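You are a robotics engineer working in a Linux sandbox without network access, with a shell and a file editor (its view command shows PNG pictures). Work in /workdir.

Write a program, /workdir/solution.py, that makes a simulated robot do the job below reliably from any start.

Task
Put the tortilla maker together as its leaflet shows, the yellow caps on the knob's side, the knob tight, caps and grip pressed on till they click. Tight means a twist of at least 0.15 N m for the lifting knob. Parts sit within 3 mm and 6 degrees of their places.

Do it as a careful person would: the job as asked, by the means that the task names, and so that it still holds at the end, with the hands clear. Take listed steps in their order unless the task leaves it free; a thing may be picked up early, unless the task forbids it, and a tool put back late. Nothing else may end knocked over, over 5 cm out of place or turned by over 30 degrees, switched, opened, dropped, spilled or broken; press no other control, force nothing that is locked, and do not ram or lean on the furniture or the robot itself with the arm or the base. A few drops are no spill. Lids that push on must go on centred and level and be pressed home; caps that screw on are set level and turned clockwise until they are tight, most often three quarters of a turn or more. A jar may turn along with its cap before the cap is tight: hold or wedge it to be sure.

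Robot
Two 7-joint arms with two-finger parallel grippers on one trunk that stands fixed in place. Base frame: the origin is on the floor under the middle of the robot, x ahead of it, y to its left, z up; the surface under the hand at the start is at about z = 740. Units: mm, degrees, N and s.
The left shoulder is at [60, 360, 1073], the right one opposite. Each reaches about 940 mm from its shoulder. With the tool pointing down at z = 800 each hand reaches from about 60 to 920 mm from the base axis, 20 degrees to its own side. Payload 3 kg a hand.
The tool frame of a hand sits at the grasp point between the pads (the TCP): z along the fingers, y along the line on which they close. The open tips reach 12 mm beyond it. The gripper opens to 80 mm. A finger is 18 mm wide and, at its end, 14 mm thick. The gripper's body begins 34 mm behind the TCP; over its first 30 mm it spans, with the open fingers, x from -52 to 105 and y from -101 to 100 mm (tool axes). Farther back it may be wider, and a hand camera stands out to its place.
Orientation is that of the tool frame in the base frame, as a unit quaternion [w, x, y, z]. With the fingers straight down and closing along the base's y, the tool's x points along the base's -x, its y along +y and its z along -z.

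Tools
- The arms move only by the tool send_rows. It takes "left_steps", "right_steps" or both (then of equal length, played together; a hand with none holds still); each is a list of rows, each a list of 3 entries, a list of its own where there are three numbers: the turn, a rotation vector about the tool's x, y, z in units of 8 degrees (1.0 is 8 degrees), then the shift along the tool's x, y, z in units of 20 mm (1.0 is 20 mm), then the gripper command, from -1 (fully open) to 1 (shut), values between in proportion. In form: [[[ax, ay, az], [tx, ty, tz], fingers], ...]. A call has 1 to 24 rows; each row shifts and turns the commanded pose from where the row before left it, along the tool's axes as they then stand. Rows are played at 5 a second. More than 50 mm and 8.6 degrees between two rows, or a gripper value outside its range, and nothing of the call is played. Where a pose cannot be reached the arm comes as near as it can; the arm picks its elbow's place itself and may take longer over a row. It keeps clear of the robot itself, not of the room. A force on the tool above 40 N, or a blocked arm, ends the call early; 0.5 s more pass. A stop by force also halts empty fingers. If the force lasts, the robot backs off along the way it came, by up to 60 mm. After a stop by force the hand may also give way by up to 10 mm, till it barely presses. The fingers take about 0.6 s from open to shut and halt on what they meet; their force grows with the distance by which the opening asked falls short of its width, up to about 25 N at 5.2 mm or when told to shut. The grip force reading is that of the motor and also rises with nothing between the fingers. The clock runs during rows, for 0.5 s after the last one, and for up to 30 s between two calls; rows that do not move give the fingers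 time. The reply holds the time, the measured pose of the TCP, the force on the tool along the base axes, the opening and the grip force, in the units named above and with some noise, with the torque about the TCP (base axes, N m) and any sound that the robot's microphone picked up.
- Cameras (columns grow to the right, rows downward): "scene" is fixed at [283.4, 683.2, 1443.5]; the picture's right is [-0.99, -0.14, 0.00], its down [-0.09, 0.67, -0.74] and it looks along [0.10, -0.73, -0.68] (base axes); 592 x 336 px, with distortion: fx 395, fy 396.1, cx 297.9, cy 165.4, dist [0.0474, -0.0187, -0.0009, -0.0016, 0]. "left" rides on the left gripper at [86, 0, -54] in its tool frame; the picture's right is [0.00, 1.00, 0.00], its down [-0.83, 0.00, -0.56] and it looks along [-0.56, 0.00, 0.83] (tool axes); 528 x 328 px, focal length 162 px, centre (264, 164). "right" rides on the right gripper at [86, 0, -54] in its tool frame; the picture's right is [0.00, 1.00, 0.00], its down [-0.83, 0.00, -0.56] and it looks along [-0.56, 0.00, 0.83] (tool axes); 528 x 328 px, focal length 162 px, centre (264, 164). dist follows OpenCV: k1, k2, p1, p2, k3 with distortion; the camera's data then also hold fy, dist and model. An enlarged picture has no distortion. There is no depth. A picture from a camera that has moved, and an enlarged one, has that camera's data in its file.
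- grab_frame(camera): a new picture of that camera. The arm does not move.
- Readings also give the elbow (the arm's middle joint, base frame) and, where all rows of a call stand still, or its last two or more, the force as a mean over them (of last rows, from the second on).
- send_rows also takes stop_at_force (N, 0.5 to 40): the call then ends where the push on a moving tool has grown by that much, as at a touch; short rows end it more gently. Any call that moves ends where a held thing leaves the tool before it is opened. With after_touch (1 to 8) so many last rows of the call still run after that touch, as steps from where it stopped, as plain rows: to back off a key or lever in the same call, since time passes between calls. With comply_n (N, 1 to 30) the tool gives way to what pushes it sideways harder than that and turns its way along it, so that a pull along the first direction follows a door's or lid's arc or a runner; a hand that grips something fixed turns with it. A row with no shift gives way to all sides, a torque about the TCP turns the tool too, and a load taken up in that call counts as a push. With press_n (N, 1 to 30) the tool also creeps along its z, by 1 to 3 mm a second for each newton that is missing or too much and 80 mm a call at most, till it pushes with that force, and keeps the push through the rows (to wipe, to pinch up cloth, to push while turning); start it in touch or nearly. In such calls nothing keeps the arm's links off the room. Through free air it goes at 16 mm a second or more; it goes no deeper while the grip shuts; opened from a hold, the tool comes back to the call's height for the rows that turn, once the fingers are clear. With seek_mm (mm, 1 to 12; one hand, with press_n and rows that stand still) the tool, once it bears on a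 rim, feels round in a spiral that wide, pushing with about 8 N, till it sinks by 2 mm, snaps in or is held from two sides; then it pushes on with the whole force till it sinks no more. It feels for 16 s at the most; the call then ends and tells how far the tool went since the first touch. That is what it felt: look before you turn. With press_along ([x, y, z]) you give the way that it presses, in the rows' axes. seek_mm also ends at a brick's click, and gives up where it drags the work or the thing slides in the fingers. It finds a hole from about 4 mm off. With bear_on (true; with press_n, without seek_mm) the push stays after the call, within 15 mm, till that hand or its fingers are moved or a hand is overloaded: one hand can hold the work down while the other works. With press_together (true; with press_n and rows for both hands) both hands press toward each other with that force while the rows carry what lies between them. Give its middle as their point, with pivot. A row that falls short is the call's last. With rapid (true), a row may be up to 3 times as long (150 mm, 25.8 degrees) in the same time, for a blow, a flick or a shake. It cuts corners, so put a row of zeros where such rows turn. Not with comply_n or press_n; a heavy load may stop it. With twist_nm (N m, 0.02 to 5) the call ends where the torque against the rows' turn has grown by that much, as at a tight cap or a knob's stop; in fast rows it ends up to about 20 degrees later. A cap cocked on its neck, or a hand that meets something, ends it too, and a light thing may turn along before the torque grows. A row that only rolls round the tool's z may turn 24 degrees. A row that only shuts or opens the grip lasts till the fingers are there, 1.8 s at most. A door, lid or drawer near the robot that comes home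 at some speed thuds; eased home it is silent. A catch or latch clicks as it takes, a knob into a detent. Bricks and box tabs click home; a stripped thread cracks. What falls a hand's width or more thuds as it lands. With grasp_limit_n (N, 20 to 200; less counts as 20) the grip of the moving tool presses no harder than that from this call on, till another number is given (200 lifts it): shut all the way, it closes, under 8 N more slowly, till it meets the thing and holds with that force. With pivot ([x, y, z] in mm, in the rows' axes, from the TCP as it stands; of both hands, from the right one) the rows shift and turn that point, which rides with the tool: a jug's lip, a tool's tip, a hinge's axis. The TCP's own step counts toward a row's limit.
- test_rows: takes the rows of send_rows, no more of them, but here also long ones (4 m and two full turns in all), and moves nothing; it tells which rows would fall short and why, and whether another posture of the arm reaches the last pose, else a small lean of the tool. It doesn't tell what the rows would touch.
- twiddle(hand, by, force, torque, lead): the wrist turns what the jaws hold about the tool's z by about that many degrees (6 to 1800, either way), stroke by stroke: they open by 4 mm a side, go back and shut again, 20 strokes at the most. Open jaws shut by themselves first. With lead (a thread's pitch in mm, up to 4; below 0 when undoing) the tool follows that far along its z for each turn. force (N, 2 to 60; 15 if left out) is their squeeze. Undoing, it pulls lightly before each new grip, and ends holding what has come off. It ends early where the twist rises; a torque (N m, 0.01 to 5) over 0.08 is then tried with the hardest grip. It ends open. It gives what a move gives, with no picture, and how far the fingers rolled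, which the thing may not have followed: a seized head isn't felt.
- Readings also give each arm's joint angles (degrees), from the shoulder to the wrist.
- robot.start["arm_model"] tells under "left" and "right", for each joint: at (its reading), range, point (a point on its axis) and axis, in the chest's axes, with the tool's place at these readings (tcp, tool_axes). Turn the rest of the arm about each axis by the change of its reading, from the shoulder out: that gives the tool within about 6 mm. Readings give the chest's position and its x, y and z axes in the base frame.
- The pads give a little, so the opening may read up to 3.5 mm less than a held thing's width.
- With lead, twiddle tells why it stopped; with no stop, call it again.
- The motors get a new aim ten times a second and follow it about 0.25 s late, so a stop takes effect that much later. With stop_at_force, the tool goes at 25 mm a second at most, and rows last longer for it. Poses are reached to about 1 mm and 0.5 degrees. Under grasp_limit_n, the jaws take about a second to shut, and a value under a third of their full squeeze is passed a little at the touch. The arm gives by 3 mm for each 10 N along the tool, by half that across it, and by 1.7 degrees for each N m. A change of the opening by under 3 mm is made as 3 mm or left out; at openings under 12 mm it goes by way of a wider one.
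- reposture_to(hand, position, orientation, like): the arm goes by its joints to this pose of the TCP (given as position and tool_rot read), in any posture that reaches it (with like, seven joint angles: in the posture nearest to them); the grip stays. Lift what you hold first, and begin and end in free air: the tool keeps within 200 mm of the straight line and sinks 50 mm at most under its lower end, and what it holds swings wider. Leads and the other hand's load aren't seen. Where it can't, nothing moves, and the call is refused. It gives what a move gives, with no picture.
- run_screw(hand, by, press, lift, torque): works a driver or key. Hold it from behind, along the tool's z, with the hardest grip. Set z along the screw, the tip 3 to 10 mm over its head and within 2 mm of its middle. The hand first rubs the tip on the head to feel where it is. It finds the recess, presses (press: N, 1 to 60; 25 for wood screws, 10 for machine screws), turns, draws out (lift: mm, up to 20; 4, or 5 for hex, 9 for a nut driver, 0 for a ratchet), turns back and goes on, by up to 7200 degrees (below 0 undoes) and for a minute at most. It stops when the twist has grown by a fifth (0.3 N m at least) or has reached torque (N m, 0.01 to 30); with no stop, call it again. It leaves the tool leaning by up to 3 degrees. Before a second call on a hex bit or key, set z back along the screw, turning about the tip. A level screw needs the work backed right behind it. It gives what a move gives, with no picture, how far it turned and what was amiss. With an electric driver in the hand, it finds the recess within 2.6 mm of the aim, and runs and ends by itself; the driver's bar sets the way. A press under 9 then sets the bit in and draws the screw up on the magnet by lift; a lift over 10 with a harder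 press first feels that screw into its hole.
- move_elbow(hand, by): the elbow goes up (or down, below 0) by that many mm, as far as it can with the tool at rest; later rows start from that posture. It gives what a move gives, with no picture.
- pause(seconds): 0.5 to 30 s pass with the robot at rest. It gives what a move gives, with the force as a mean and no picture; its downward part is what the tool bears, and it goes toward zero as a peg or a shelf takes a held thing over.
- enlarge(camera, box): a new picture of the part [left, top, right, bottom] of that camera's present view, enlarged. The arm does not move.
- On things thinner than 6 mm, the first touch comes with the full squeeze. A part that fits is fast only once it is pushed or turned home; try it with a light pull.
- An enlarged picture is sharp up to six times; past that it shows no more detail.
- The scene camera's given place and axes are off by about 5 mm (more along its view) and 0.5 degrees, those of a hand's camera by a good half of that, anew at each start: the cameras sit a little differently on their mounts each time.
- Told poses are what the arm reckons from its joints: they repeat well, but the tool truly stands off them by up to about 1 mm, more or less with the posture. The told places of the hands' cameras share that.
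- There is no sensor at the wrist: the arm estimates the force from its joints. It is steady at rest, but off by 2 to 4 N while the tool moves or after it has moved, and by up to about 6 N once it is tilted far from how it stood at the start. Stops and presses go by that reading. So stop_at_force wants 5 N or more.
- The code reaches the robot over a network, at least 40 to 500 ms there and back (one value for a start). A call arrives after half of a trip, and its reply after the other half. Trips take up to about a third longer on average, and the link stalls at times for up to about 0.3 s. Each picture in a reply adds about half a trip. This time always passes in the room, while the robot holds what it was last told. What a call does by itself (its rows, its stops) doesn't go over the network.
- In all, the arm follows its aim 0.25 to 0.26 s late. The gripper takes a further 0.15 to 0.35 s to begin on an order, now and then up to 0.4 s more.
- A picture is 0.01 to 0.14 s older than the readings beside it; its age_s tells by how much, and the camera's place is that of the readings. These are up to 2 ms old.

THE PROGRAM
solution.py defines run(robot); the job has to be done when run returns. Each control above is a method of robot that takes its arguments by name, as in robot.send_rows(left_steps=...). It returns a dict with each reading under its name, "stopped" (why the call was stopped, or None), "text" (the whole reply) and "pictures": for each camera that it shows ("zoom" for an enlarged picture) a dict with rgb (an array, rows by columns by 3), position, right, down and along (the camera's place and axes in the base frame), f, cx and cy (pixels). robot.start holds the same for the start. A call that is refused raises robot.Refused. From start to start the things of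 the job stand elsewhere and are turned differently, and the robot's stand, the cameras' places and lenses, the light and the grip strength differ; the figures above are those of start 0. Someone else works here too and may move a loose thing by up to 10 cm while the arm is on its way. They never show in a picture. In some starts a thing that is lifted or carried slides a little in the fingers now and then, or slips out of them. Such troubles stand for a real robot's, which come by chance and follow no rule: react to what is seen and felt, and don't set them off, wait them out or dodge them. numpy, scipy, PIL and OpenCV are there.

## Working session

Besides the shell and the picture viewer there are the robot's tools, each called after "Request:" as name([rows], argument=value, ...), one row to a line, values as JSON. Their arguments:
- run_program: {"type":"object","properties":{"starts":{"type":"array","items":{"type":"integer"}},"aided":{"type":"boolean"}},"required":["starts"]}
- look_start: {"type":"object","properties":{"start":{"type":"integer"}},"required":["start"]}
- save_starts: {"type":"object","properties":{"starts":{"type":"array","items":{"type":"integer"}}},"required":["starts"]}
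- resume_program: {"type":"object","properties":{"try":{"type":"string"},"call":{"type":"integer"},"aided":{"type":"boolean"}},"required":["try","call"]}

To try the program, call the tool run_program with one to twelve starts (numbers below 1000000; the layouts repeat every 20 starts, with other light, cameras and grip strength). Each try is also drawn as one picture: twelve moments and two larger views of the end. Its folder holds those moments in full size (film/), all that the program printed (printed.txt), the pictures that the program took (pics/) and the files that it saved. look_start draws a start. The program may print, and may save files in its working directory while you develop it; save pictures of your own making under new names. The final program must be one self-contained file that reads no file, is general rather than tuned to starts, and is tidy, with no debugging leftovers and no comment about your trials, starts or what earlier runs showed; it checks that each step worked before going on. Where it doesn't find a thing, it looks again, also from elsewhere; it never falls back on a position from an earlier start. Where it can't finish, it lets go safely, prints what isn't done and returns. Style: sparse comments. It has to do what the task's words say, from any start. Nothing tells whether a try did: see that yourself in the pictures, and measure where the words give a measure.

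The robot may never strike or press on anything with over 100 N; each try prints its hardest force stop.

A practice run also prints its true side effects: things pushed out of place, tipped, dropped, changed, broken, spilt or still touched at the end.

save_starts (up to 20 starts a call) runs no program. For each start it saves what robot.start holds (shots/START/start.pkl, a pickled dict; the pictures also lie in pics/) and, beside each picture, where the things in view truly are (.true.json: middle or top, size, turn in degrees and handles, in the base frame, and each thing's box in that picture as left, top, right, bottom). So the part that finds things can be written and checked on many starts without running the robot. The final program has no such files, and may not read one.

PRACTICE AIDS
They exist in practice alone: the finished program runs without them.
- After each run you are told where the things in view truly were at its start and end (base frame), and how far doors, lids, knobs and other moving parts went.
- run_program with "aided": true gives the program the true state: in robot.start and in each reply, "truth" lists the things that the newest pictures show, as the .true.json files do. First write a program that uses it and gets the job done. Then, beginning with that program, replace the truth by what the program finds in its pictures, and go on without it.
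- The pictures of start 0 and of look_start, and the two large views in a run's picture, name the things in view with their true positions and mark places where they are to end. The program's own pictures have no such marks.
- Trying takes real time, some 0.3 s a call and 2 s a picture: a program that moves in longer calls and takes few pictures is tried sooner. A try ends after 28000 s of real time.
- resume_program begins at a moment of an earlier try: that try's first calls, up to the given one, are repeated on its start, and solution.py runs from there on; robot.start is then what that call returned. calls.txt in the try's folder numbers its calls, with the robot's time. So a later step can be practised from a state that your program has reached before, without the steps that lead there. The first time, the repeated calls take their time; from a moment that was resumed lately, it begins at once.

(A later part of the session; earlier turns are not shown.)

Request:
run_program(starts=[0,3,4,5,8,9,12,18])

```text
start 0: the program ran to its end; ended at 103 s after 122 calls; force stops 0; side effects: none; picture: runs/032_start0/film.png
truly, at the start (base frame, mm): tortilla maker base middle [455.0, -65.0, 752.0], turned -90.0 degrees; press liner middle [485.0, -307.0, 751.0], turned 86.0 degrees; short press post middle [302.0, 307.0, 773.0], turned 173.0 degrees; short press post middle [275.0, -84.0, 773.0], turned 129.0 degrees; tall press post middle [257.0, 96.0, 785.0], turned -10.0 degrees; tall press post middle [672.0, 70.0, 785.0], turned -20.0 degrees; pressing plate middle [496.0, 143.0, 762.0], turned -90.0 degrees; press lever middle [542.0, 279.0, 751.0], turned -100.0 degrees; hinge pin middle [283.0, -242.0, 755.0], turned -4.0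 degrees; hinge pin middle [323.0, -245.0, 755.0], turned -4.0 degrees; lifting knob middle [332.0, -429.0, 754.0], turned 81.0 degrees; pin cap middle [274.0, -332.0, 755.0], turned -5.0 degrees; pin cap middle [314.0, -335.0, 755.0], turned -5.0 degrees; lever grip middle [361.0, -287.0, 759.0], turned -5.0 degrees; pin rest middle [322.0, -284.0, 747.0], turned -95.0 degrees; post holder middle [330.0, 147.0, 750.0], turned -90.0 degrees
truly, at the end (base frame, mm): tortilla maker base middle [455.0, -65.0, 752.0], turned -90.0 degrees; press liner middle [485.0, -307.0, 751.0], turned 86.0 degrees; short press post middle [302.0, 307.0, 773.0], turned 173.0 degrees; short press post middle [275.0, -84.0, 773.0], turned 129.0 degrees; tall press post middle [257.0, 96.0, 785.0], turned -10.0 degrees; tall press post middle [672.0, 70.0, 785.0], turned -20.0 degrees; pressing plate middle [496.0, 143.0, 762.0], turned -90.0 degrees; press lever middle [542.0, 279.0, 751.0], turned -100.0 degrees; hinge pin middle [283.0, -242.0, 755.0], turned -4.0 degrees; hinge pin middle [323.0, -245.0, 755.0], turned -4.0 degrees; lifting knob middle [332.0, -429.0, 754.0], turned 81.0 degrees; pin cap middle [274.0, -332.0, 755.0], turned -5.0 degrees; pin cap middle [314.0, -335.0, 755.0], turned -5.0 degrees; lever grip middle [361.0, -287.0, 759.0], turned -5.0 degrees; pin rest middle [322.0, -284.0, 747.0], turned -95.0 degrees; red tape gun middle [455.0, 517.0, 769.0], turned 5.0 degrees
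69 the liner lies differently
122 no way to bring the liner to its place

start 3: the program ran to its end; ended at 942 s after 804 calls; force stops 0; side effects: none; picture: runs/032_start3/film.png
truly, at the start (base frame, mm): tortilla maker base middle [429.0, -116.0, 752.0], turned -95.0 degrees; press liner middle [553.0, -341.0, 751.0], turned 90.0 degrees; short press post middle [324.0, 47.0, 777.0], turned 178.0 degrees; short press post middle [290.0, 115.0, 773.0], turned 21.0 degrees; tall press post middle [270.0, 198.0, 785.0], turned 125.0 degrees; tall press post middle [485.0, 291.0, 785.0], turned 91.0 degrees; pressing plate middle [503.0, 115.0, 762.0], turned -89.0 degrees; press lever middle [514.0, 230.0, 751.0], turned -90.0 degrees; hinge pin middle [336.0, -296.0, 755.0], turned 1.0 degrees; hinge pin middle [376.0, -296.0, 755.0], turned 1.0 degrees; lifting knob middle [273.0, -441.0, 754.0], turned 70.0 degrees; pin cap middle [336.0, -387.0, 755.0], turned 0.0 degrees; pin cap middle [376.0, -387.0, 755.0], turned 0.0 degrees; lever grip middle [418.0, -334.0, 759.0], turned 0.0 degrees; post holder middle [358.0, 97.0, 750.0], turned -92.0 degrees; pin rest middle [379.0, -335.0, 747.0], turned -90.0 degrees
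truly, at the end (base frame, mm): tortilla maker base middle [429.0, -116.0, 752.0], turned -95.0 degrees; press liner middle [427.0, -129.0, 771.0], turned -95.0 degrees; short press post middle [529.0, -151.0, 781.0], turned 85.0 degrees; short press post middle [534.0, -99.0, 781.0], turned 85.0 degrees; tall press post middle [324.0, -133.0, 793.0], turned 85.0 degrees; tall press post middle [328.0, -81.0, 793.0], turned 84.0 degrees; pressing plate middle [445.0, -117.0, 786.0], turned -95.0 degrees; press lever middle [444.0, -117.0, 820.0], turned -95.0 degrees; hinge pin middle [326.0, -103.0, 820.0], turned -5.0 degrees; hinge pin middle [532.0, -122.0, 796.0], turned -5.0 degrees; lifting knob middle [374.0, -166.0, 798.0], turned -82.0 degrees; pin cap middle [322.0, -152.0, 820.0], turned 175.0 degrees; pin cap middle [528.0, -171.0, 796.0], turned -5.0 degrees; lever grip middle [583.0, -129.0, 820.0], turned 85.0 degrees; pin rest middle [378.0, -334.0, 747.0], turned -90.0 degrees; red tape gun middle [456.0, 467.0, 769.0], turned 5.0 degrees

start 4: the program ran to its end; ended at 843 s after 629 calls; force stops 0; side effects: none; picture: runs/032_start4/film.png
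truly, at the start (base frame, mm): tortilla maker base middle [537.0, -55.0, 752.0], turned -91.0 degrees; press liner middle [606.0, -281.0, 751.0], turned 0.0 degrees; short press post middle [377.0, -66.0, 773.0], turned 67.0 degrees; short press post middle [341.0, 308.0, 773.0], turned 114.0 degrees; tall press post middle [364.0, -18.0, 785.0], turned 12.0 degrees; tall press post middle [609.0, 403.0, 785.0], turned -69.0 degrees; pressing plate middle [540.0, 142.0, 762.0], turned -94.0 degrees; press lever middle [614.0, 280.0, 751.0], turned -82.0 degrees; hinge pin middle [382.0, -294.0, 755.0], turned -13.0 degrees; hinge pin middle [421.0, -304.0, 755.0], turned -13.0 degrees; lifting knob middle [614.0, -420.0, 754.0], turned 85.0 degrees; pin cap middle [359.0, -382.0, 755.0], turned -14.0 degrees; pin cap middle [398.0, -392.0, 755.0], turned -14.0 degrees; lever grip middle [452.0, -351.0, 759.0], turned -14.0 degrees; post holder middle [380.0, 147.0, 750.0], turned -90.0 degrees; pin rest middle [413.0, -342.0, 747.0], turned -104.0 degrees
truly, at the end (base frame, mm): tortilla maker base middle [535.0, -54.0, 752.0], turned -90.0 degrees; press liner middle [536.0, -67.0, 771.0], turned -90.0 degrees; short press post middle [638.0, -81.0, 781.0], turned 90.0 degrees; short press post middle [638.0, -28.0, 781.0], turned 90.0 degrees; tall press post middle [432.0, -81.0, 793.0], turned -90.0 degrees; tall press post middle [432.0, -27.0, 793.0], turned -90.0 degrees; pressing plate middle [551.0, -54.0, 786.0], turned -90.0 degrees; press lever middle [550.0, -56.0, 820.0], turned -90.0 degrees; hinge pin middle [432.0, -48.0, 820.0], turned -4.0 degrees; hinge pin middle [638.0, -50.0, 796.0], turned -179.0 degrees; lifting knob middle [485.0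, -109.0, 798.0], turned 174.0 degrees; pin cap middle [359.0, -382.0, 755.0], turned -14.0 degrees; pin cap middle [398.0, -392.0, 755.0], turned -14.0 degrees; lever grip middle [452.0, -351.0, 759.0], turned -14.0 degrees; post holder middle [380.0, 147.0, 750.0], turned -90.0 degrees; red tape gun middle [505.0, 517.0, 769.0], turned 5.0 degrees
629 the right arm did not arrive (stopped in row 2 (right hand):

start 5: the program ran to its end; ended at 92 s after 96 calls; force stops 0; side effects: none; picture: runs/032_start5/film.png
truly, at the start (base frame, mm): tortilla maker base middle [727.0, -55.0, 752.0], turned 90.0 degrees; press liner middle [755.0, -258.0, 751.0], turned 153.0 degrees; short press post middle [602.0, 132.0, 755.0], turned -98.0 degrees; short press post middle [484.0, -81.0, 773.0], turned -72.0 degrees; tall press post middle [537.0, -81.0, 785.0], turned -28.0 degrees; tall press post middle [621.0, 284.0, 785.0], turned 9.0 degrees; pressing plate middle [744.0, 137.0, 762.0], turned -87.0 degrees; press lever middle [796.0, 298.0, 751.0], turned -83.0 degrees; hinge pin middle [492.0, -253.0, 755.0], turned 12.0 degrees; hinge pin middle [531.0, -245.0, 755.0], turned 12.0 degrees; lifting knob middle [668.0, -405.0, 754.0], turned 125.0 degrees; pin cap middle [509.0, -342.0, 755.0], turned 12.0 degrees; pin cap middle [548.0, -333.0, 755.0], turned 12.0 degrees; lever grip middle [579.0, -274.0, 759.0], turned 12.0 degrees; pin rest middle [541.0, -282.0, 747.0], turned -78.0 degrees; post holder middle [523.0, 129.0, 750.0], turned -104.0 degrees
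truly, at the end (base frame, mm): tortilla maker base middle [727.0, -55.0, 752.0], turned 90.0 degrees; press liner middle [728.0, -40.0, 773.0], turned 89.0 degrees; short press post middle [602.0, 132.0, 755.0], turned -98.0 degrees; short press post middle [484.0, -81.0, 773.0], turned -72.0 degrees; tall press post middle [537.0, -81.0, 785.0], turned -28.0 degrees; tall press post middle [621.0, 284.0, 785.0], turned 9.0 degrees; pressing plate middle [744.0, 137.0, 762.0], turned -87.0 degrees; press lever middle [796.0, 298.0, 751.0], turned -83.0 degrees; hinge pin middle [531.0, -245.0, 755.0], turned 12.0 degrees; lifting knob middle [668.0, -405.0, 754.0], turned 125.0 degrees; lever grip middle [579.0, -274.0, 759.0], turned 12.0 degrees; post holder middle [523.0, 129.0, 750.0], turned -104.0 degrees; tortilla maker leaflet middle [983.0, -124.0, 873.0], turned -88.0 degrees; pin rest middle [541.0, -282.0, 747.0], turned -78.0 degrees; red tape gun middle [655.0, 517.0, 769.0], turned 5.0 degrees
96 the liner is not in its place

start 8: the program ran to its end; ended at 97 s after 92 calls; force stops 0; side effects: none; picture: runs/032_start8/film.png
truly, at the start (base frame, mm): tortilla maker base middle [746.0, -76.0, 752.0], turned -89.0 degrees; press liner middle [813.0, -342.0, 751.0], turned -90.0 degrees; short press post middle [560.0, -176.0, 773.0], turned 171.0 degrees; short press post middle [822.0, 328.0, 773.0], turned -142.0 degrees; tall press post middle [596.0, 301.0, 785.0], turned -58.0 degrees; tall press post middle [684.0, 141.0, 758.0], turned 3.0 degrees; pressing plate middle [832.0, 118.0, 762.0], turned -87.0 degrees; press lever middle [851.0, 273.0, 751.0], turned -91.0 degrees; hinge pin middle [624.0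, -313.0, 755.0], turned 1.0 degrees; hinge pin middle [664.0, -312.0, 755.0], turned 1.0 degrees; lifting knob middle [922.0, -359.0, 754.0], turned 117.0 degrees; pin cap middle [624.0, -403.0, 755.0], turned 1.0 degrees; pin cap middle [664.0, -403.0, 755.0], turned 1.0 degrees; lever grip middle [705.0, -350.0, 759.0], turned 1.0 degrees; post holder middle [612.0, 134.0, 750.0], turned -98.0 degrees; pin rest middle [666.0, -351.0, 747.0], turned -89.0 degrees
truly, at the end (base frame, mm): tortilla maker base middle [746.0, -76.0, 752.0], turned -89.0 degrees; press liner middle [748.0, -90.0, 774.0], turned -89.0 degrees; short press post middle [560.0, -176.0, 773.0], turned 171.0 degrees; short press post middle [822.0, 328.0, 773.0], turned -142.0 degrees; tall press post middle [596.0, 301.0, 785.0], turned -58.0 degrees; tall press post middle [684.0, 137.0, 758.0], turned 3.0 degrees; pressing plate middle [832.0, 118.0, 762.0], turned -87.0 degrees; press lever middle [851.0, 273.0, 751.0], turned -91.0 degrees; hinge pin middle [624.0, -313.0, 755.0], turned 1.0 degrees; hinge pin middle [664.0, -312.0, 755.0], turned 1.0 degrees; lifting knob middle [922.0, -359.0, 754.0], turned 117.0 degrees; pin cap middle [624.0, -403.0, 755.0], turned 1.0 degrees; pin cap middle [664.0, -403.0, 755.0], turned 1.0 degrees; lever grip middle [705.0, -350.0, 759.0], turned 1.0 degrees; pin rest middle [666.0, -351.0, 747.0], turned -89.0 degrees; post holder middle [612.0, 134.0, 750.0], turned -98.0 degrees
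92 the liner is not in its place

start 9: the program ran to its end; ended at 424 s after 407 calls; force stops 0; side effects: tortilla pin0 is still touched; picture: runs/032_start9/film.png
truly, at the start (base frame, mm): tortilla maker base middle [751.0, -106.0, 752.0], turned -90.0 degrees; press liner middle [786.0, -290.0, 751.0], turned -175.0 degrees; short press post middle [534.0, -166.0, 773.0], turned -10.0 degrees; short press post middle [590.0, -133.0, 773.0], turned 142.0 degrees; tall press post middle [528.0, 38.0, 785.0], turned 155.0 degrees; tall press post middle [647.0, 328.0, 785.0], turned -77.0 degrees; pressing plate middle [764.0, 116.0, 762.0], turned -93.0 degrees; press lever middle [751.0, 235.0, 751.0], turned -90.0 degrees; hinge pin middle [539.0, -319.0, 755.0], turned 13.0 degrees; hinge pin middle [578.0, -310.0, 755.0], turned 13.0 degrees; lifting knob middle [833.0, -430.0, 754.0], turned 74.0 degrees; pin cap middle [557.0, -408.0, 755.0], turned 12.0 degrees; pin cap middle [596.0, -399.0, 755.0], turned 12.0 degrees; lever grip middle [627.0, -339.0, 759.0], turned 13.0 degrees; pin rest middle [588.0, -348.0, 747.0], turned -78.0 degrees; post holder middle [580.0, 97.0, 750.0], turned -90.0 degrees
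truly, at the end (base frame, mm): tortilla maker base middle [633.0, -123.0, 752.0], turned -98.0 degrees; press liner middle [631.0, -136.0, 771.0], turned -98.0 degrees; short press post middle [737.0, -112.0, 782.0], turned 82.0 degrees; short press post middle [730.0, -165.0, 782.0], turned -98.0 degrees; tall press post middle [527.0, -134.0, 793.0], turned -98.0 degrees; tall press post middle [534.0, -82.0, 793.0], turned -98.0 degrees; pressing plate middle [646.0, -127.0, 786.0], turned -98.0 degrees; press lever middle [751.0, 235.0, 751.0], turned -90.0 degrees; hinge pin middle [735.0, -117.0, 797.0], turned -9.0 degrees; hinge pin middle [578.0, -310.0, 755.0], turned -168.0 degrees; lifting knob middle [833.0, -430.0, 754.0], turned 74.0 degrees; pin cap middle [557.0, -408.0, 755.0], turned 13.0 degrees; pin cap middle [596.0, -399.0, 755.0], turned 13.0 degrees; lever grip middle [627.0, -339.0, 759.0], turned 13.0 degrees; post holder middle [580.0, 97.0, 750.0], turned -90.0 degrees; tortilla maker leaflet middle [1008.0, -84.0, 873.0], turned -86.0 degrees
407 the pin does not go through

start 12: the program ran to its end; ended at 385 s after 272 calls; force stops 0; side effects: none; picture: runs/032_start12/film.png
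truly, at the start (base frame, mm): tortilla maker base middle [714.0, -121.0, 752.0], turned -101.0 degrees; press liner middle [733.0, -350.0, 751.0], turned -68.0 degrees; short press post middle [526.0, -25.0, 773.0], turned -130.0 degrees; short press post middle [659.0, 305.0, 773.0], turned -150.0 degrees; tall press post middle [595.0, 26.0, 785.0], turned 140.0 degrees; tall press post middle [512.0, 264.0, 755.0], turned 1.0 degrees; pressing plate middle [762.0, 123.0, 762.0], turned -92.0 degrees; press lever middle [748.0, 237.0, 751.0], turned -90.0 degrees; hinge pin middle [516.0, -313.0, 755.0], turned 0.0 degrees; hinge pin middle [556.0, -313.0, 755.0], turned 0.0 degrees; lifting knob middle [891.0, -438.0, 754.0], turned 46.0 degrees; pin cap middle [514.0, -403.0, 755.0], turned -1.0 degrees; pin cap middle [554.0, -404.0, 755.0], turned -1.0 degrees; lever grip middle [597.0, -352.0, 759.0], turned -1.0 degrees; pin rest middle [558.0, -352.0, 747.0], turned -91.0 degrees; post holder middle [535.0, 104.0, 750.0], turned -87.0 degrees
truly, at the end (base frame, mm): tortilla maker base middle [714.0, -121.0, 752.0], turned -101.0 degrees; press liner middle [712.0, -135.0, 771.0], turned -101.0 degrees; short press post middle [810.0, -167.0, 781.0], turned -101.0 degrees; short press post middle [820.0, -116.0, 781.0], turned 79.0 degrees; tall press post middle [608.0, -127.0, 793.0], turned 79.0 degrees; tall press post middle [-110.0, 192.0, 56.0], turned -144.0 degrees; pressing plate middle [762.0, 123.0, 762.0], turned -92.0 degrees; press lever middle [748.0, 237.0, 751.0], turned -90.0 degrees; hinge pin middle [516.0, -313.0, 755.0], turned -1.0 degrees; hinge pin middle [556.0, -313.0, 755.0], turned -1.0 degrees; lifting knob middle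 [891.0, -438.0, 754.0], turned 46.0 degrees; pin cap middle [514.0, -403.0, 755.0], turned -1.0 degrees; pin cap middle [554.0, -404.0, 755.0], turned -1.0 degrees; lever grip middle [597.0, -352.0, 759.0], turned -1.0 degrees; pin rest middle [558.0, -352.0, 747.0], turned -91.0 degrees; post holder middle [535.0, 104.0, 750.0], turned -87.0 degrees
217 the tall post slipped out of the fingers
272 the tall post is nowhere to be seen

start 18: the program ran to its end; ended at 671 s after 613 calls; force stops 0; side effects: none; picture: runs/032_start18/film.png
truly, at the start (base frame, mm): tortilla maker base middle [631.0, -56.0, 752.0], turned 92.0 degrees; press liner middle [741.0, -256.0, 751.0], turned -82.0 degrees; short press post middle [465.0, 102.0, 773.0], turned -131.0 degrees; short press post middle [775.0, 356.0, 773.0], turned 178.0 degrees; tall press post middle [807.0, -115.0, 785.0], turned -144.0 degrees; tall press post middle [472.0, 225.0, 785.0], turned 157.0 degrees; pressing plate middle [691.0, 166.0, 762.0], turned -94.0 degrees; press lever middle [699.0, 287.0, 751.0], turned -90.0 degrees; hinge pin middle [515.0, -246.0, 755.0], turned 9.0 degrees; hinge pin middle [555.0, -240.0, 755.0], turned 9.0 degrees; lifting knob middle [686.0, -414.0, 754.0], turned -32.0 degrees; pin cap middle [527.0, -335.0, 755.0], turned 8.0 degrees; pin cap middle [567.0, -330.0, 755.0], turned 8.0 degrees; lever grip middle [601.0, -272.0, 759.0], turned 8.0 degrees; post holder middle [530.0, 147.0, 750.0], turned -90.0 degrees; pin rest middle [563.0, -278.0, 747.0], turned -82.0 degrees
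truly, at the end (base frame, mm): tortilla maker base middle [631.0, -56.0, 752.0], turned 92.0 degrees; press liner middle [631.0, -41.0, 771.0], turned 92.0 degrees; short press post middle [527.0, -32.0, 781.0], turned -88.0 degrees; short press post middle [529.0, -84.0, 781.0], turned 92.0 degrees; tall press post middle [733.0, -27.0, 793.0], turned -88.0 degrees; tall press post middle [735.0, -79.0, 793.0], turned -88.0 degrees; pressing plate middle [615.0, -56.0, 786.0], turned 91.0 degrees; press lever middle [752.0, 336.0, 751.0], turned -89.0 degrees; hinge pin middle [528.0, -62.0, 796.0], turned -178.0 degrees; hinge pin middle [555.0, -240.0, 755.0], turned 9.0 degrees; lifting knob middle [679.0, 1.0, 798.0], turned -138.0 degrees; pin cap middle [527.0, -335.0, 755.0], turned 8.0 degrees; pin cap middle [567.0, -330.0, 755.0], turned 8.0 degrees; lever grip middle [601.0, -272.0, 759.0], turned 8.0 degrees; pin rest middle [563.0, -278.0, 747.0], turned -82.0 degrees; post holder middle [530.0, 147.0, 750.0], turned -90.0 degrees
560 something has been moved
613 no way to bring the lever to its place
```

```bash
cd /workdir && ls && wc -l src/*.py && cat build.sh
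```

```text
build.sh
dev
pics
runs
shots
solution.py
src
start0
view
   97 src/a_geom.py
  125 src/b_shape.py
  138 src/c_parts.py
  184 src/d_vision.py
  192 src/e_find.py
   86 src/e_kin.py
  269 src/f_arm.py
  150 src/g_look.py
  137 src/h_plan.py
  164 src/i_skill.py
  421 src/j_steps.py
 1963 total
#!/bin/bash
cd /workdir
if [ "$1" = final ]; then cat src/*.py | grep -v '# DEV$' | sed -e :a -e '/^\n*$/{$d;N;ba' -e '}' > solution.py
else cat src/*.py dev/devtools.py "$@" > solution.py; fi
python3 -m py_compile solution.py && rm -rf __pycache__ && wc -l solution.py
```

```bash
cd /workdir && cat src/a_geom.py src/b_shape.py src/c_parts.py
```

```text
"""Assembles the tortilla maker with two arms, guided by the hand cameras and by touch."""
import dataclasses
import functools
import itertools

import cv2
import numpy as np
from scipy.spatial.transform import Rotation

TABLE = 740.0
X, Y, Z = np.eye(3)
HANDS = ("left", "right")
SIDE = {"left": 1, "right": -1}
OTHER = {"left": "right", "right": "left"}


class Failed(Exception):
    """A step did not work."""


# ---------------------------------------------------------------- poses

def shift(*p):
    T = np.eye(4)
    T[:3, 3] = p[0] if len(p) == 1 else p
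    return T


def turn(axis, degrees):
    T = np.eye(4)
    T[:3, :3] = cv2.Rodrigues(np.radians(degrees) * np.asarray(axis, float))[0]
    return T


def frame(origin, axes):
    T = shift(origin)
    T[:3, :3] = Rotation.from_matrix(np.transpose(axes)).as_matrix()
    return T


def motion(v):
    """Pose from three shifts (mm) and a rotation vector (degrees)."""
    T = turn(v[3:6], 1.0)
    T[:3, 3] = v[:3]
    return T


def inv(T):
    return np.linalg.inv(T)


def apply(T, points):
    return np.asarray(points, float) @ T[:3, :3].T + T[:3, 3]


def unit(v):
    return v / np.maximum(np.linalg.norm(v, axis=-1, keepdims=True), 1e-9)


def rotvec(T):
    return Rotation.from_matrix(T[:3, :3]).as_rotvec(degrees=True)


def angle(A, B):
    return float(np.degrees(np.arccos(np.clip((np.sum(A[:3, :3] * B[:3, :3]) - 1) / 2, -1, 1))))


def distance(A, B):
    return float(np.linalg.norm(A[:3, 3] - B[:3, 3]))


def heading(v):
    return float(np.degrees(np.arctan2(v[1], v[0])))


def lean(a, b):
    return float(np.degrees(np.arccos(np.clip(unit(a) @ unit(b), -1, 1))))


def pinch(point, yaw=0.0, pitch=0.0):
    """A tool pose with the fingers down. The camera faces yaw; pitch raises it."""
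    return shift(point) @ turn(Z, yaw) @ turn(Y, 180 + pitch)


def backed(T, way):
    return T @ shift(0, 0, -way)


def raised(T, height):
    return shift(0, 0, height) @ T


def between(A, B, count):
    twist, way = rotvec(inv(A) @ B), B[:3, 3] - A[:3, 3]
    return [shift(way * k / count) @ A @ turn(twist, k / count) for k in range(1, count + 1)]


# ---------------------------------------------------------------- shapes

class Shape:
    """A rigid body as convex solids plus the edges that a camera can see on it."""

    def __init__(self, step=3.0):
        self.step = step
        self.edges = np.zeros((0, 15))  # point, tangent, two face normals, radius, dark side, weight
        self.solids = []
        self.pieces = []
        self.skin = np.zeros((0, 3))

    def solid(self, planes, points):
        self.solids.append(planes)
        self.pieces.append(points)
        self.skin = np.vstack(self.pieces)
        self.lo, self.hi = self.skin.min(0), self.skin.max(0)
        self.middle = (self.lo + self.hi) / 2
        return self

    def add(self, points, tangents, n1, n2, radius=0.0, dark=0, weight=1.0):
        cols = [np.broadcast_to(a, points.shape) for a in (points, tangents, n1, n2, (radius, dark, weight))]
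        self.edges = np.vstack([self.edges, np.hstack(cols)])
        return self

    def line(self, a, b, n1, n2, radius=0.0, dark=0, weight=1.0):
        a, b = np.array(a, float), np.array(b, float)
        count = max(1, round(np.linalg.norm(b - a) / self.step) - 1)
        points = a + np.outer((np.arange(count) + 1) / (count + 1), b - a)
        return self.add(points, unit(b - a), n1, n2, radius, dark, weight)

    def block(self, lo, hi, spacing=9.0):
        lo, hi = np.minimum(lo, hi), np.maximum(lo, hi)
        axes = [np.linspace(a, b, int(np.ceil((b - a) / spacing)) + 1) for a, b in zip(lo, hi)]
        grid = np.stack(np.meshgrid(*axes), -1).reshape(-1, 3)
        return self.solid(np.c_[np.vstack([np.eye(3), -np.eye(3)]), np.r_[-hi, lo]],
                          grid[((grid == lo) | (grid == hi)).any(1)])

    def cage(self, lo, hi, radius=0.0, skip=()):
        """The edges of a block, but for those of the faces whose normals are in skip."""
        middle, half = np.add(lo, hi) / 2, np.subtract(hi, lo) / 2
        for k, s, t in itertools.product(range(3), (-1, 1), (-1, 1)):
            along, n1, n2 = np.eye(3)[k], s * np.eye(3)[k - 1], t * np.eye(3)[k - 2]
            if not any(max(n1 @ n, n2 @ n) > 0.5 for n in skip):
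                c = middle + (n1 + n2) * (half - radius)
                self.line(c - along * half, c + along * half, n1, n2, radius)
        return self

    def box(self, lo, hi, radius=0.0, skip=()):
        return self.cage(lo, hi, radius, skip).block(lo, hi)

    def recess(self, x0, y0, x1, y1, z, weight=1.0):
        corners = np.array([(x0, y0, z), (x1, y0, z), (x1, y1, z), (x0, y1, z)], float)
        for a, b in zip(corners, np.roll(corners, -1, 0)):
            self.line(a, b, Z, Z, dark=1, weight=weight)
        return self

    def circle(self, centre, normal, radius, hole=False, weight=1.0):
        count = max(16, round(2 * np.pi * radius / self.step))
        a = (np.arange(count) + 0.5) * 2 * np.pi / count
        u = np.roll(normal, 1)
        out = np.outer(np.cos(a), u) + np.outer(np.sin(a), np.cross(normal, u))
        return self.add(np.array(centre) + radius * out, np.cross(normal, out), normal,
                        normal if hole else out, dark=int(hole), weight=weight)

    def rod(self, foot, axis, length, radius, rims=(True, True)):
        foot = np.array(foot, float)
        ends = (foot, foot + axis * length)
        self.line(*ends, 0 * X, 0 * X, radius).line(*ends[::-1], 0 * X, 0 * X, radius)
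        for end, sign, shown in zip(ends, (-1, 1), rims):
            if shown:
                self.circle(end, sign * axis, radius)
        a = np.arange(12) * np.pi / 6
        u = np.roll(axis, 1)
        out = np.outer(np.cos(a), u) + np.outer(np.sin(a), np.cross(axis, u))
        planes = np.c_[np.vstack([out, axis, -axis]), np.r_[-out @ foot - 0.97 * radius, -axis @ ends[1], axis @ foot]]
        rings = [foot + axis * s + radius * out for s in np.linspace(0, length, int(length / 9) + 2)]
        return self.solid(planes, np.vstack(rings))

    def join(self, other, T, solid=True):
        vectors = [other.edges[:, k:k + 3] @ T[:3, :3].T for k in (3, 6, 9)]
        self.edges = np.vstack([self.edges, np.hstack([apply(T, other.edges[:, :3]), *vectors, other.edges[:, 12:]])])
        for planes, points in zip(other.placed(T), other.pieces) if solid else ():
            self.solid(planes, apply(T, points))
        return self

    def placed(self, T):
        back = inv(T)
        return [planes @ back for planes in self.solids]

    def seen_from(self, eye):
        """Rows of the edges that face the eye, and their points on the outline."""
        point, tangent, n1, n2 = (self.edges[:, k:k + 3] for k in (0, 3, 6, 9))
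        view = unit(eye - point)
        f1, f2 = np.sum(n1 * view, 1), np.sum(n2 * view, 1)
        curved = ~n1.any(1)
        across = unit(np.cross(tangent, view))
        across *= np.where(curved | (np.sum(across * (n1 + n2), 1) > 0), 1, -1)[:, None]
        out = np.where((np.minimum(f1, f2) > 0.02)[:, None], unit(n1 + n2), across)
        point = point + out * self.edges[:, 12:13]
        rows = np.flatnonzero((curved | (np.maximum(f1, f2) > 0.12)) & (np.abs(np.sum(tangent * view, 1)) < 0.97))
        rows = rows[~hidden(point[rows], eye, self.solids, -0.5)]
        return rows, point[rows]


def hidden(points, eye, solids, margin=0.0):
    """Which points have one of the solids between them and the eye."""
    out = np.zeros(len(points), bool)
    for planes in solids:
        a = points @ planes[:, :3].T + planes[:, 3] - margin
        b = planes[:, :3] @ eye + planes[:, 3] - margin
        t = a / np.where(a == b, 1e-9, a - b)
        enter = np.where(a > 0, np.where(b > 0, 2, t), 0).max(1)
        leave = np.where((a <= 0) & (b > 0), t, 1).min(1)
        out |= enter < leave
    return out


def clearances(points, solids):
    out = np.full(len(points), 1e3)
    for planes in solids:
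        out = np.minimum(out, (planes[:, :3] @ points.T + planes[:, 3:]).max(0))
    return out


# ---------------------------------------------------------------- the parts
# The base's frame: x toward the notch and the knob, y toward the short posts, z up from the table.

def cross_hole(shape, half, y, z):
    for s in (-1, 1):
        shape.circle((s * half, y, z), s * X, 4.5, hole=True, weight=1.5)
    return shape


def base_shape():
    shape = Shape(3).cage((-85, -125, 0), (85, 125, 24), skip=(Z, -Z)).block((-85, -125, 0), (85, 125, 20))
    for s in (-1, 1):
        shape.block((-85, s * 71, 0), (85, s * 125, 24)).block((71, s * 16, 0), (85, s * 71, 24))
        shape.line((-85, s * 125, 24), (85, s * 125, 24), Z, s * Y).line((85, s * 16, 24), (85, s * 125, 24), Z, X)
        for t in (-1, 1):
            shape.recess(s * 26 - 7.2, t * 103 - 11.2, s * 26 + 7.2, t * 103 + 11.2, 24, weight=2)
    shape.block((-85, -71, 0), (-71, 71, 24)).line((-85, -125, 24), (-85, 125, 24), Z, -X)
    pocket = [(85, 16), (71, 16), (71, 71), (-71, 71), (-71, -71), (71, -71), (71, -16), (85, -16)]
    for a, b in zip(pocket, pocket[1:]):
        shape.line((*a, 24), (*b, 24), Z, Z, dark=1, weight=0.4)
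    return shape.line((85, -16, 20), (85, 16, 20), Z, X, weight=0.4)


def liner_shape():
    return (Shape(3).box((-70, -70, 0), (70, 70, 4), 0.3, skip=(-Z,))
            .box((70, -15, 0), (98, 15, 4), 0.3, skip=(-Z, -X)).box((91, -14.7, 4), (98, 14.7, 22), 0.6, skip=(-Z,)))


def post_shape(height):
    shape = Shape(2).box((-10, -15, 16), (10, 15, height), 0.8).box((-7, -11, 0), (7, 11, 16), 0.3, skip=(Z,))
    return cross_hole(shape, 10, 0, height - 17)


def plate_shape():
    shape = Shape(3).box((-80, -87, 0), (80, 86, 20), 0.8, skip=(-Z,)).box((-14.8, -81, 20), (14.8, 118, 45), 0.8)
    return cross_hole(shape, 14.8, 103, 33).rod((55, -51, 20), Z, 11, 2.5, (False, True))


def lever_shape():
    shape = Shape(3).box((-15, -118, 0), (15, 125, 22), 0.8).rod((0, 125, 11), Y, 24, 7, (False, True))
    return cross_hole(shape, 15, -103, 11)


def holder_shape():
    shape = Shape(4).box((-95, -22, 0), (95, 22, 21), skip=(-Z,))
    for x in (-72, -24, 24, 72):
        shape.recess(x - 8, -12, x + 8, 12, 21)
    return shape


def rest_shape():
    shape = Shape(4).box((-100, -60, 0), (100, 60, 6), skip=(-Z,))
    rails = [(-15, 15, 39, 14, 14)] + [r for y in (-43, -3) for r in ((48, 56, y, 9.5, 10.5), (-62, -20, y, 4.5, 15))]
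    for (x0, x1, y, inner, top), s in itertools.product(rails, (-1, 1)):
        shape.block((x0, y + s * inner, 6), (x1, y + s * (inner + 3), top))
    for kind, T in ON_REST:
        shape.join(SHAPES[kind], T, solid=False)
    return shape


def leaflet_shape():
    """The leaning board, with y along its foot and z up its face."""
    return Shape(6).cage((0, -210, 0), (0.1, 210, 297), skip=(X,)).block((0, -210, 0), (14, 210, 297), 20)


@functools.cache
def hand_shape(opening):
    shape = Shape()
    finger = ((9, 0, 14.4, -5, 11.3), (10, 7, 22, -18, -5), (10.5, 12, 27, -34, -18))
    for s, (half, inner, outer, z0, z1) in itertools.product((-1, 1), finger):
        shape.block((-half, s * (opening / 2 + inner), z0), (half, s * (opening / 2 + outer), z1), 4)
    for lo, hi in (((-20, -101, -60), (20, 101, -34)), ((-30, -103, -140), (30, 103, -60)),
                   ((-52, -19, -87), (-20, 19, -47)), ((68, -16, -87), (107, 16, -47)), ((30, -8, -100), (68, 8, -66))):
        shape.block(lo, hi)
    return shape


def pad_shape(opening):
    """The borders of the dark finger pads, as the hand's own camera sees them."""
    shape, g = Shape(0.8), opening / 2
    for s in (-1, 1):
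        for a, b in (((8.79, 9.36, -4), (8.79, 9.36, 9)), ((8.8, 8.1, 10.55), (8.8, 1.8, 10.55)),
                     ((-8.8, 1.5, -4.56), (-8.8, 7.8, -4.56)), ((-7, 7.975, -5), (7, 7.975, -5))):
            shape.line((a[0], s * (g + a[1]), a[2]), (b[0], s * (g + b[1]), b[2]), X, X, dark=-s)
    return shape


SHAPES = {
    "base": base_shape(), "liner": liner_shape(), "short post": post_shape(66), "tall post": post_shape(90),
    "plate": plate_shape(), "lever": lever_shape(), "holder": holder_shape(), "leaflet": leaflet_shape(),
    "pin": Shape(1.5).rod((1, 0, 0), X, 17, 9).rod((18, 0, 0), X, 72.3, 4, (False, True)).rod((90.3, 0, 0), X, 11, 2.8, (False, True)),
    "cap": Shape(1.2).rod((0, 0, 0), X, 17.4, 8.95).circle((0, 0, 0), -X, 3.85, hole=True, weight=0.5),
    "grip": Shape(2).rod((0, 0, 0), X, 54, 13).circle((0, 0, 0), -X, 8.1, hole=True).circle((60, 0, 0), X, 8.7),
    "knob": Shape(1.5).rod((0, 0, 0), Z, 10, 9.9, (True, False)).rod((0, 0, 14), Z, 10, 14).circle((0, 0, 28), Z, 9, weight=0.3),
}
ON_REST = [("grip", shift(-30, 39, 19))] + [(kind, shift(x, y, 15)) for kind, x in (("pin", -90), ("cap", 43)) for y in (-43, -3)]
SHAPES["rest"] = rest_shape()
ROUND = {"pin": X, "cap": X, "grip": X, "knob": Z}


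def twins(kind):
    """The turns after which a part looks as before."""
    if kind == "lever":
        return [np.eye(4), shift(0, 0, 22) @ turn(Y, 180)]
    return [np.eye(4), turn(Z, 180)] if kind in ("short post", "tall post", "holder") else [np.eye(4)]


class Thing:
    def __init__(self, kind, pose, shape=None):
        self.kind = kind
        self.pose = pose
        self.shape = shape or SHAPES[kind]
        self.seated = False

    @property
    def middle(self):
        return apply(self.pose, self.shape.middle)

    @property
    def points(self):
        return apply(self.pose, self.shape.skin)

    @property
    def pieces(self):
        return [apply(self.pose, points) for points in self.shape.pieces]

    @property
    def solids(self):
        return self.shape.placed(self.pose)

    def clearance(self, points, radii=0.0, cap=40.0):
        local = apply(inv(self.pose), points)
        radii = np.broadcast_to(radii, len(local))
        outside = np.maximum(self.shape.lo - local, local - self.shape.hi).max(1)
        near = outside - radii < cap
        return float((clearances(local[near], self.shape.solids) - radii[near]).min(initial=cap)) if near.any() else cap
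```

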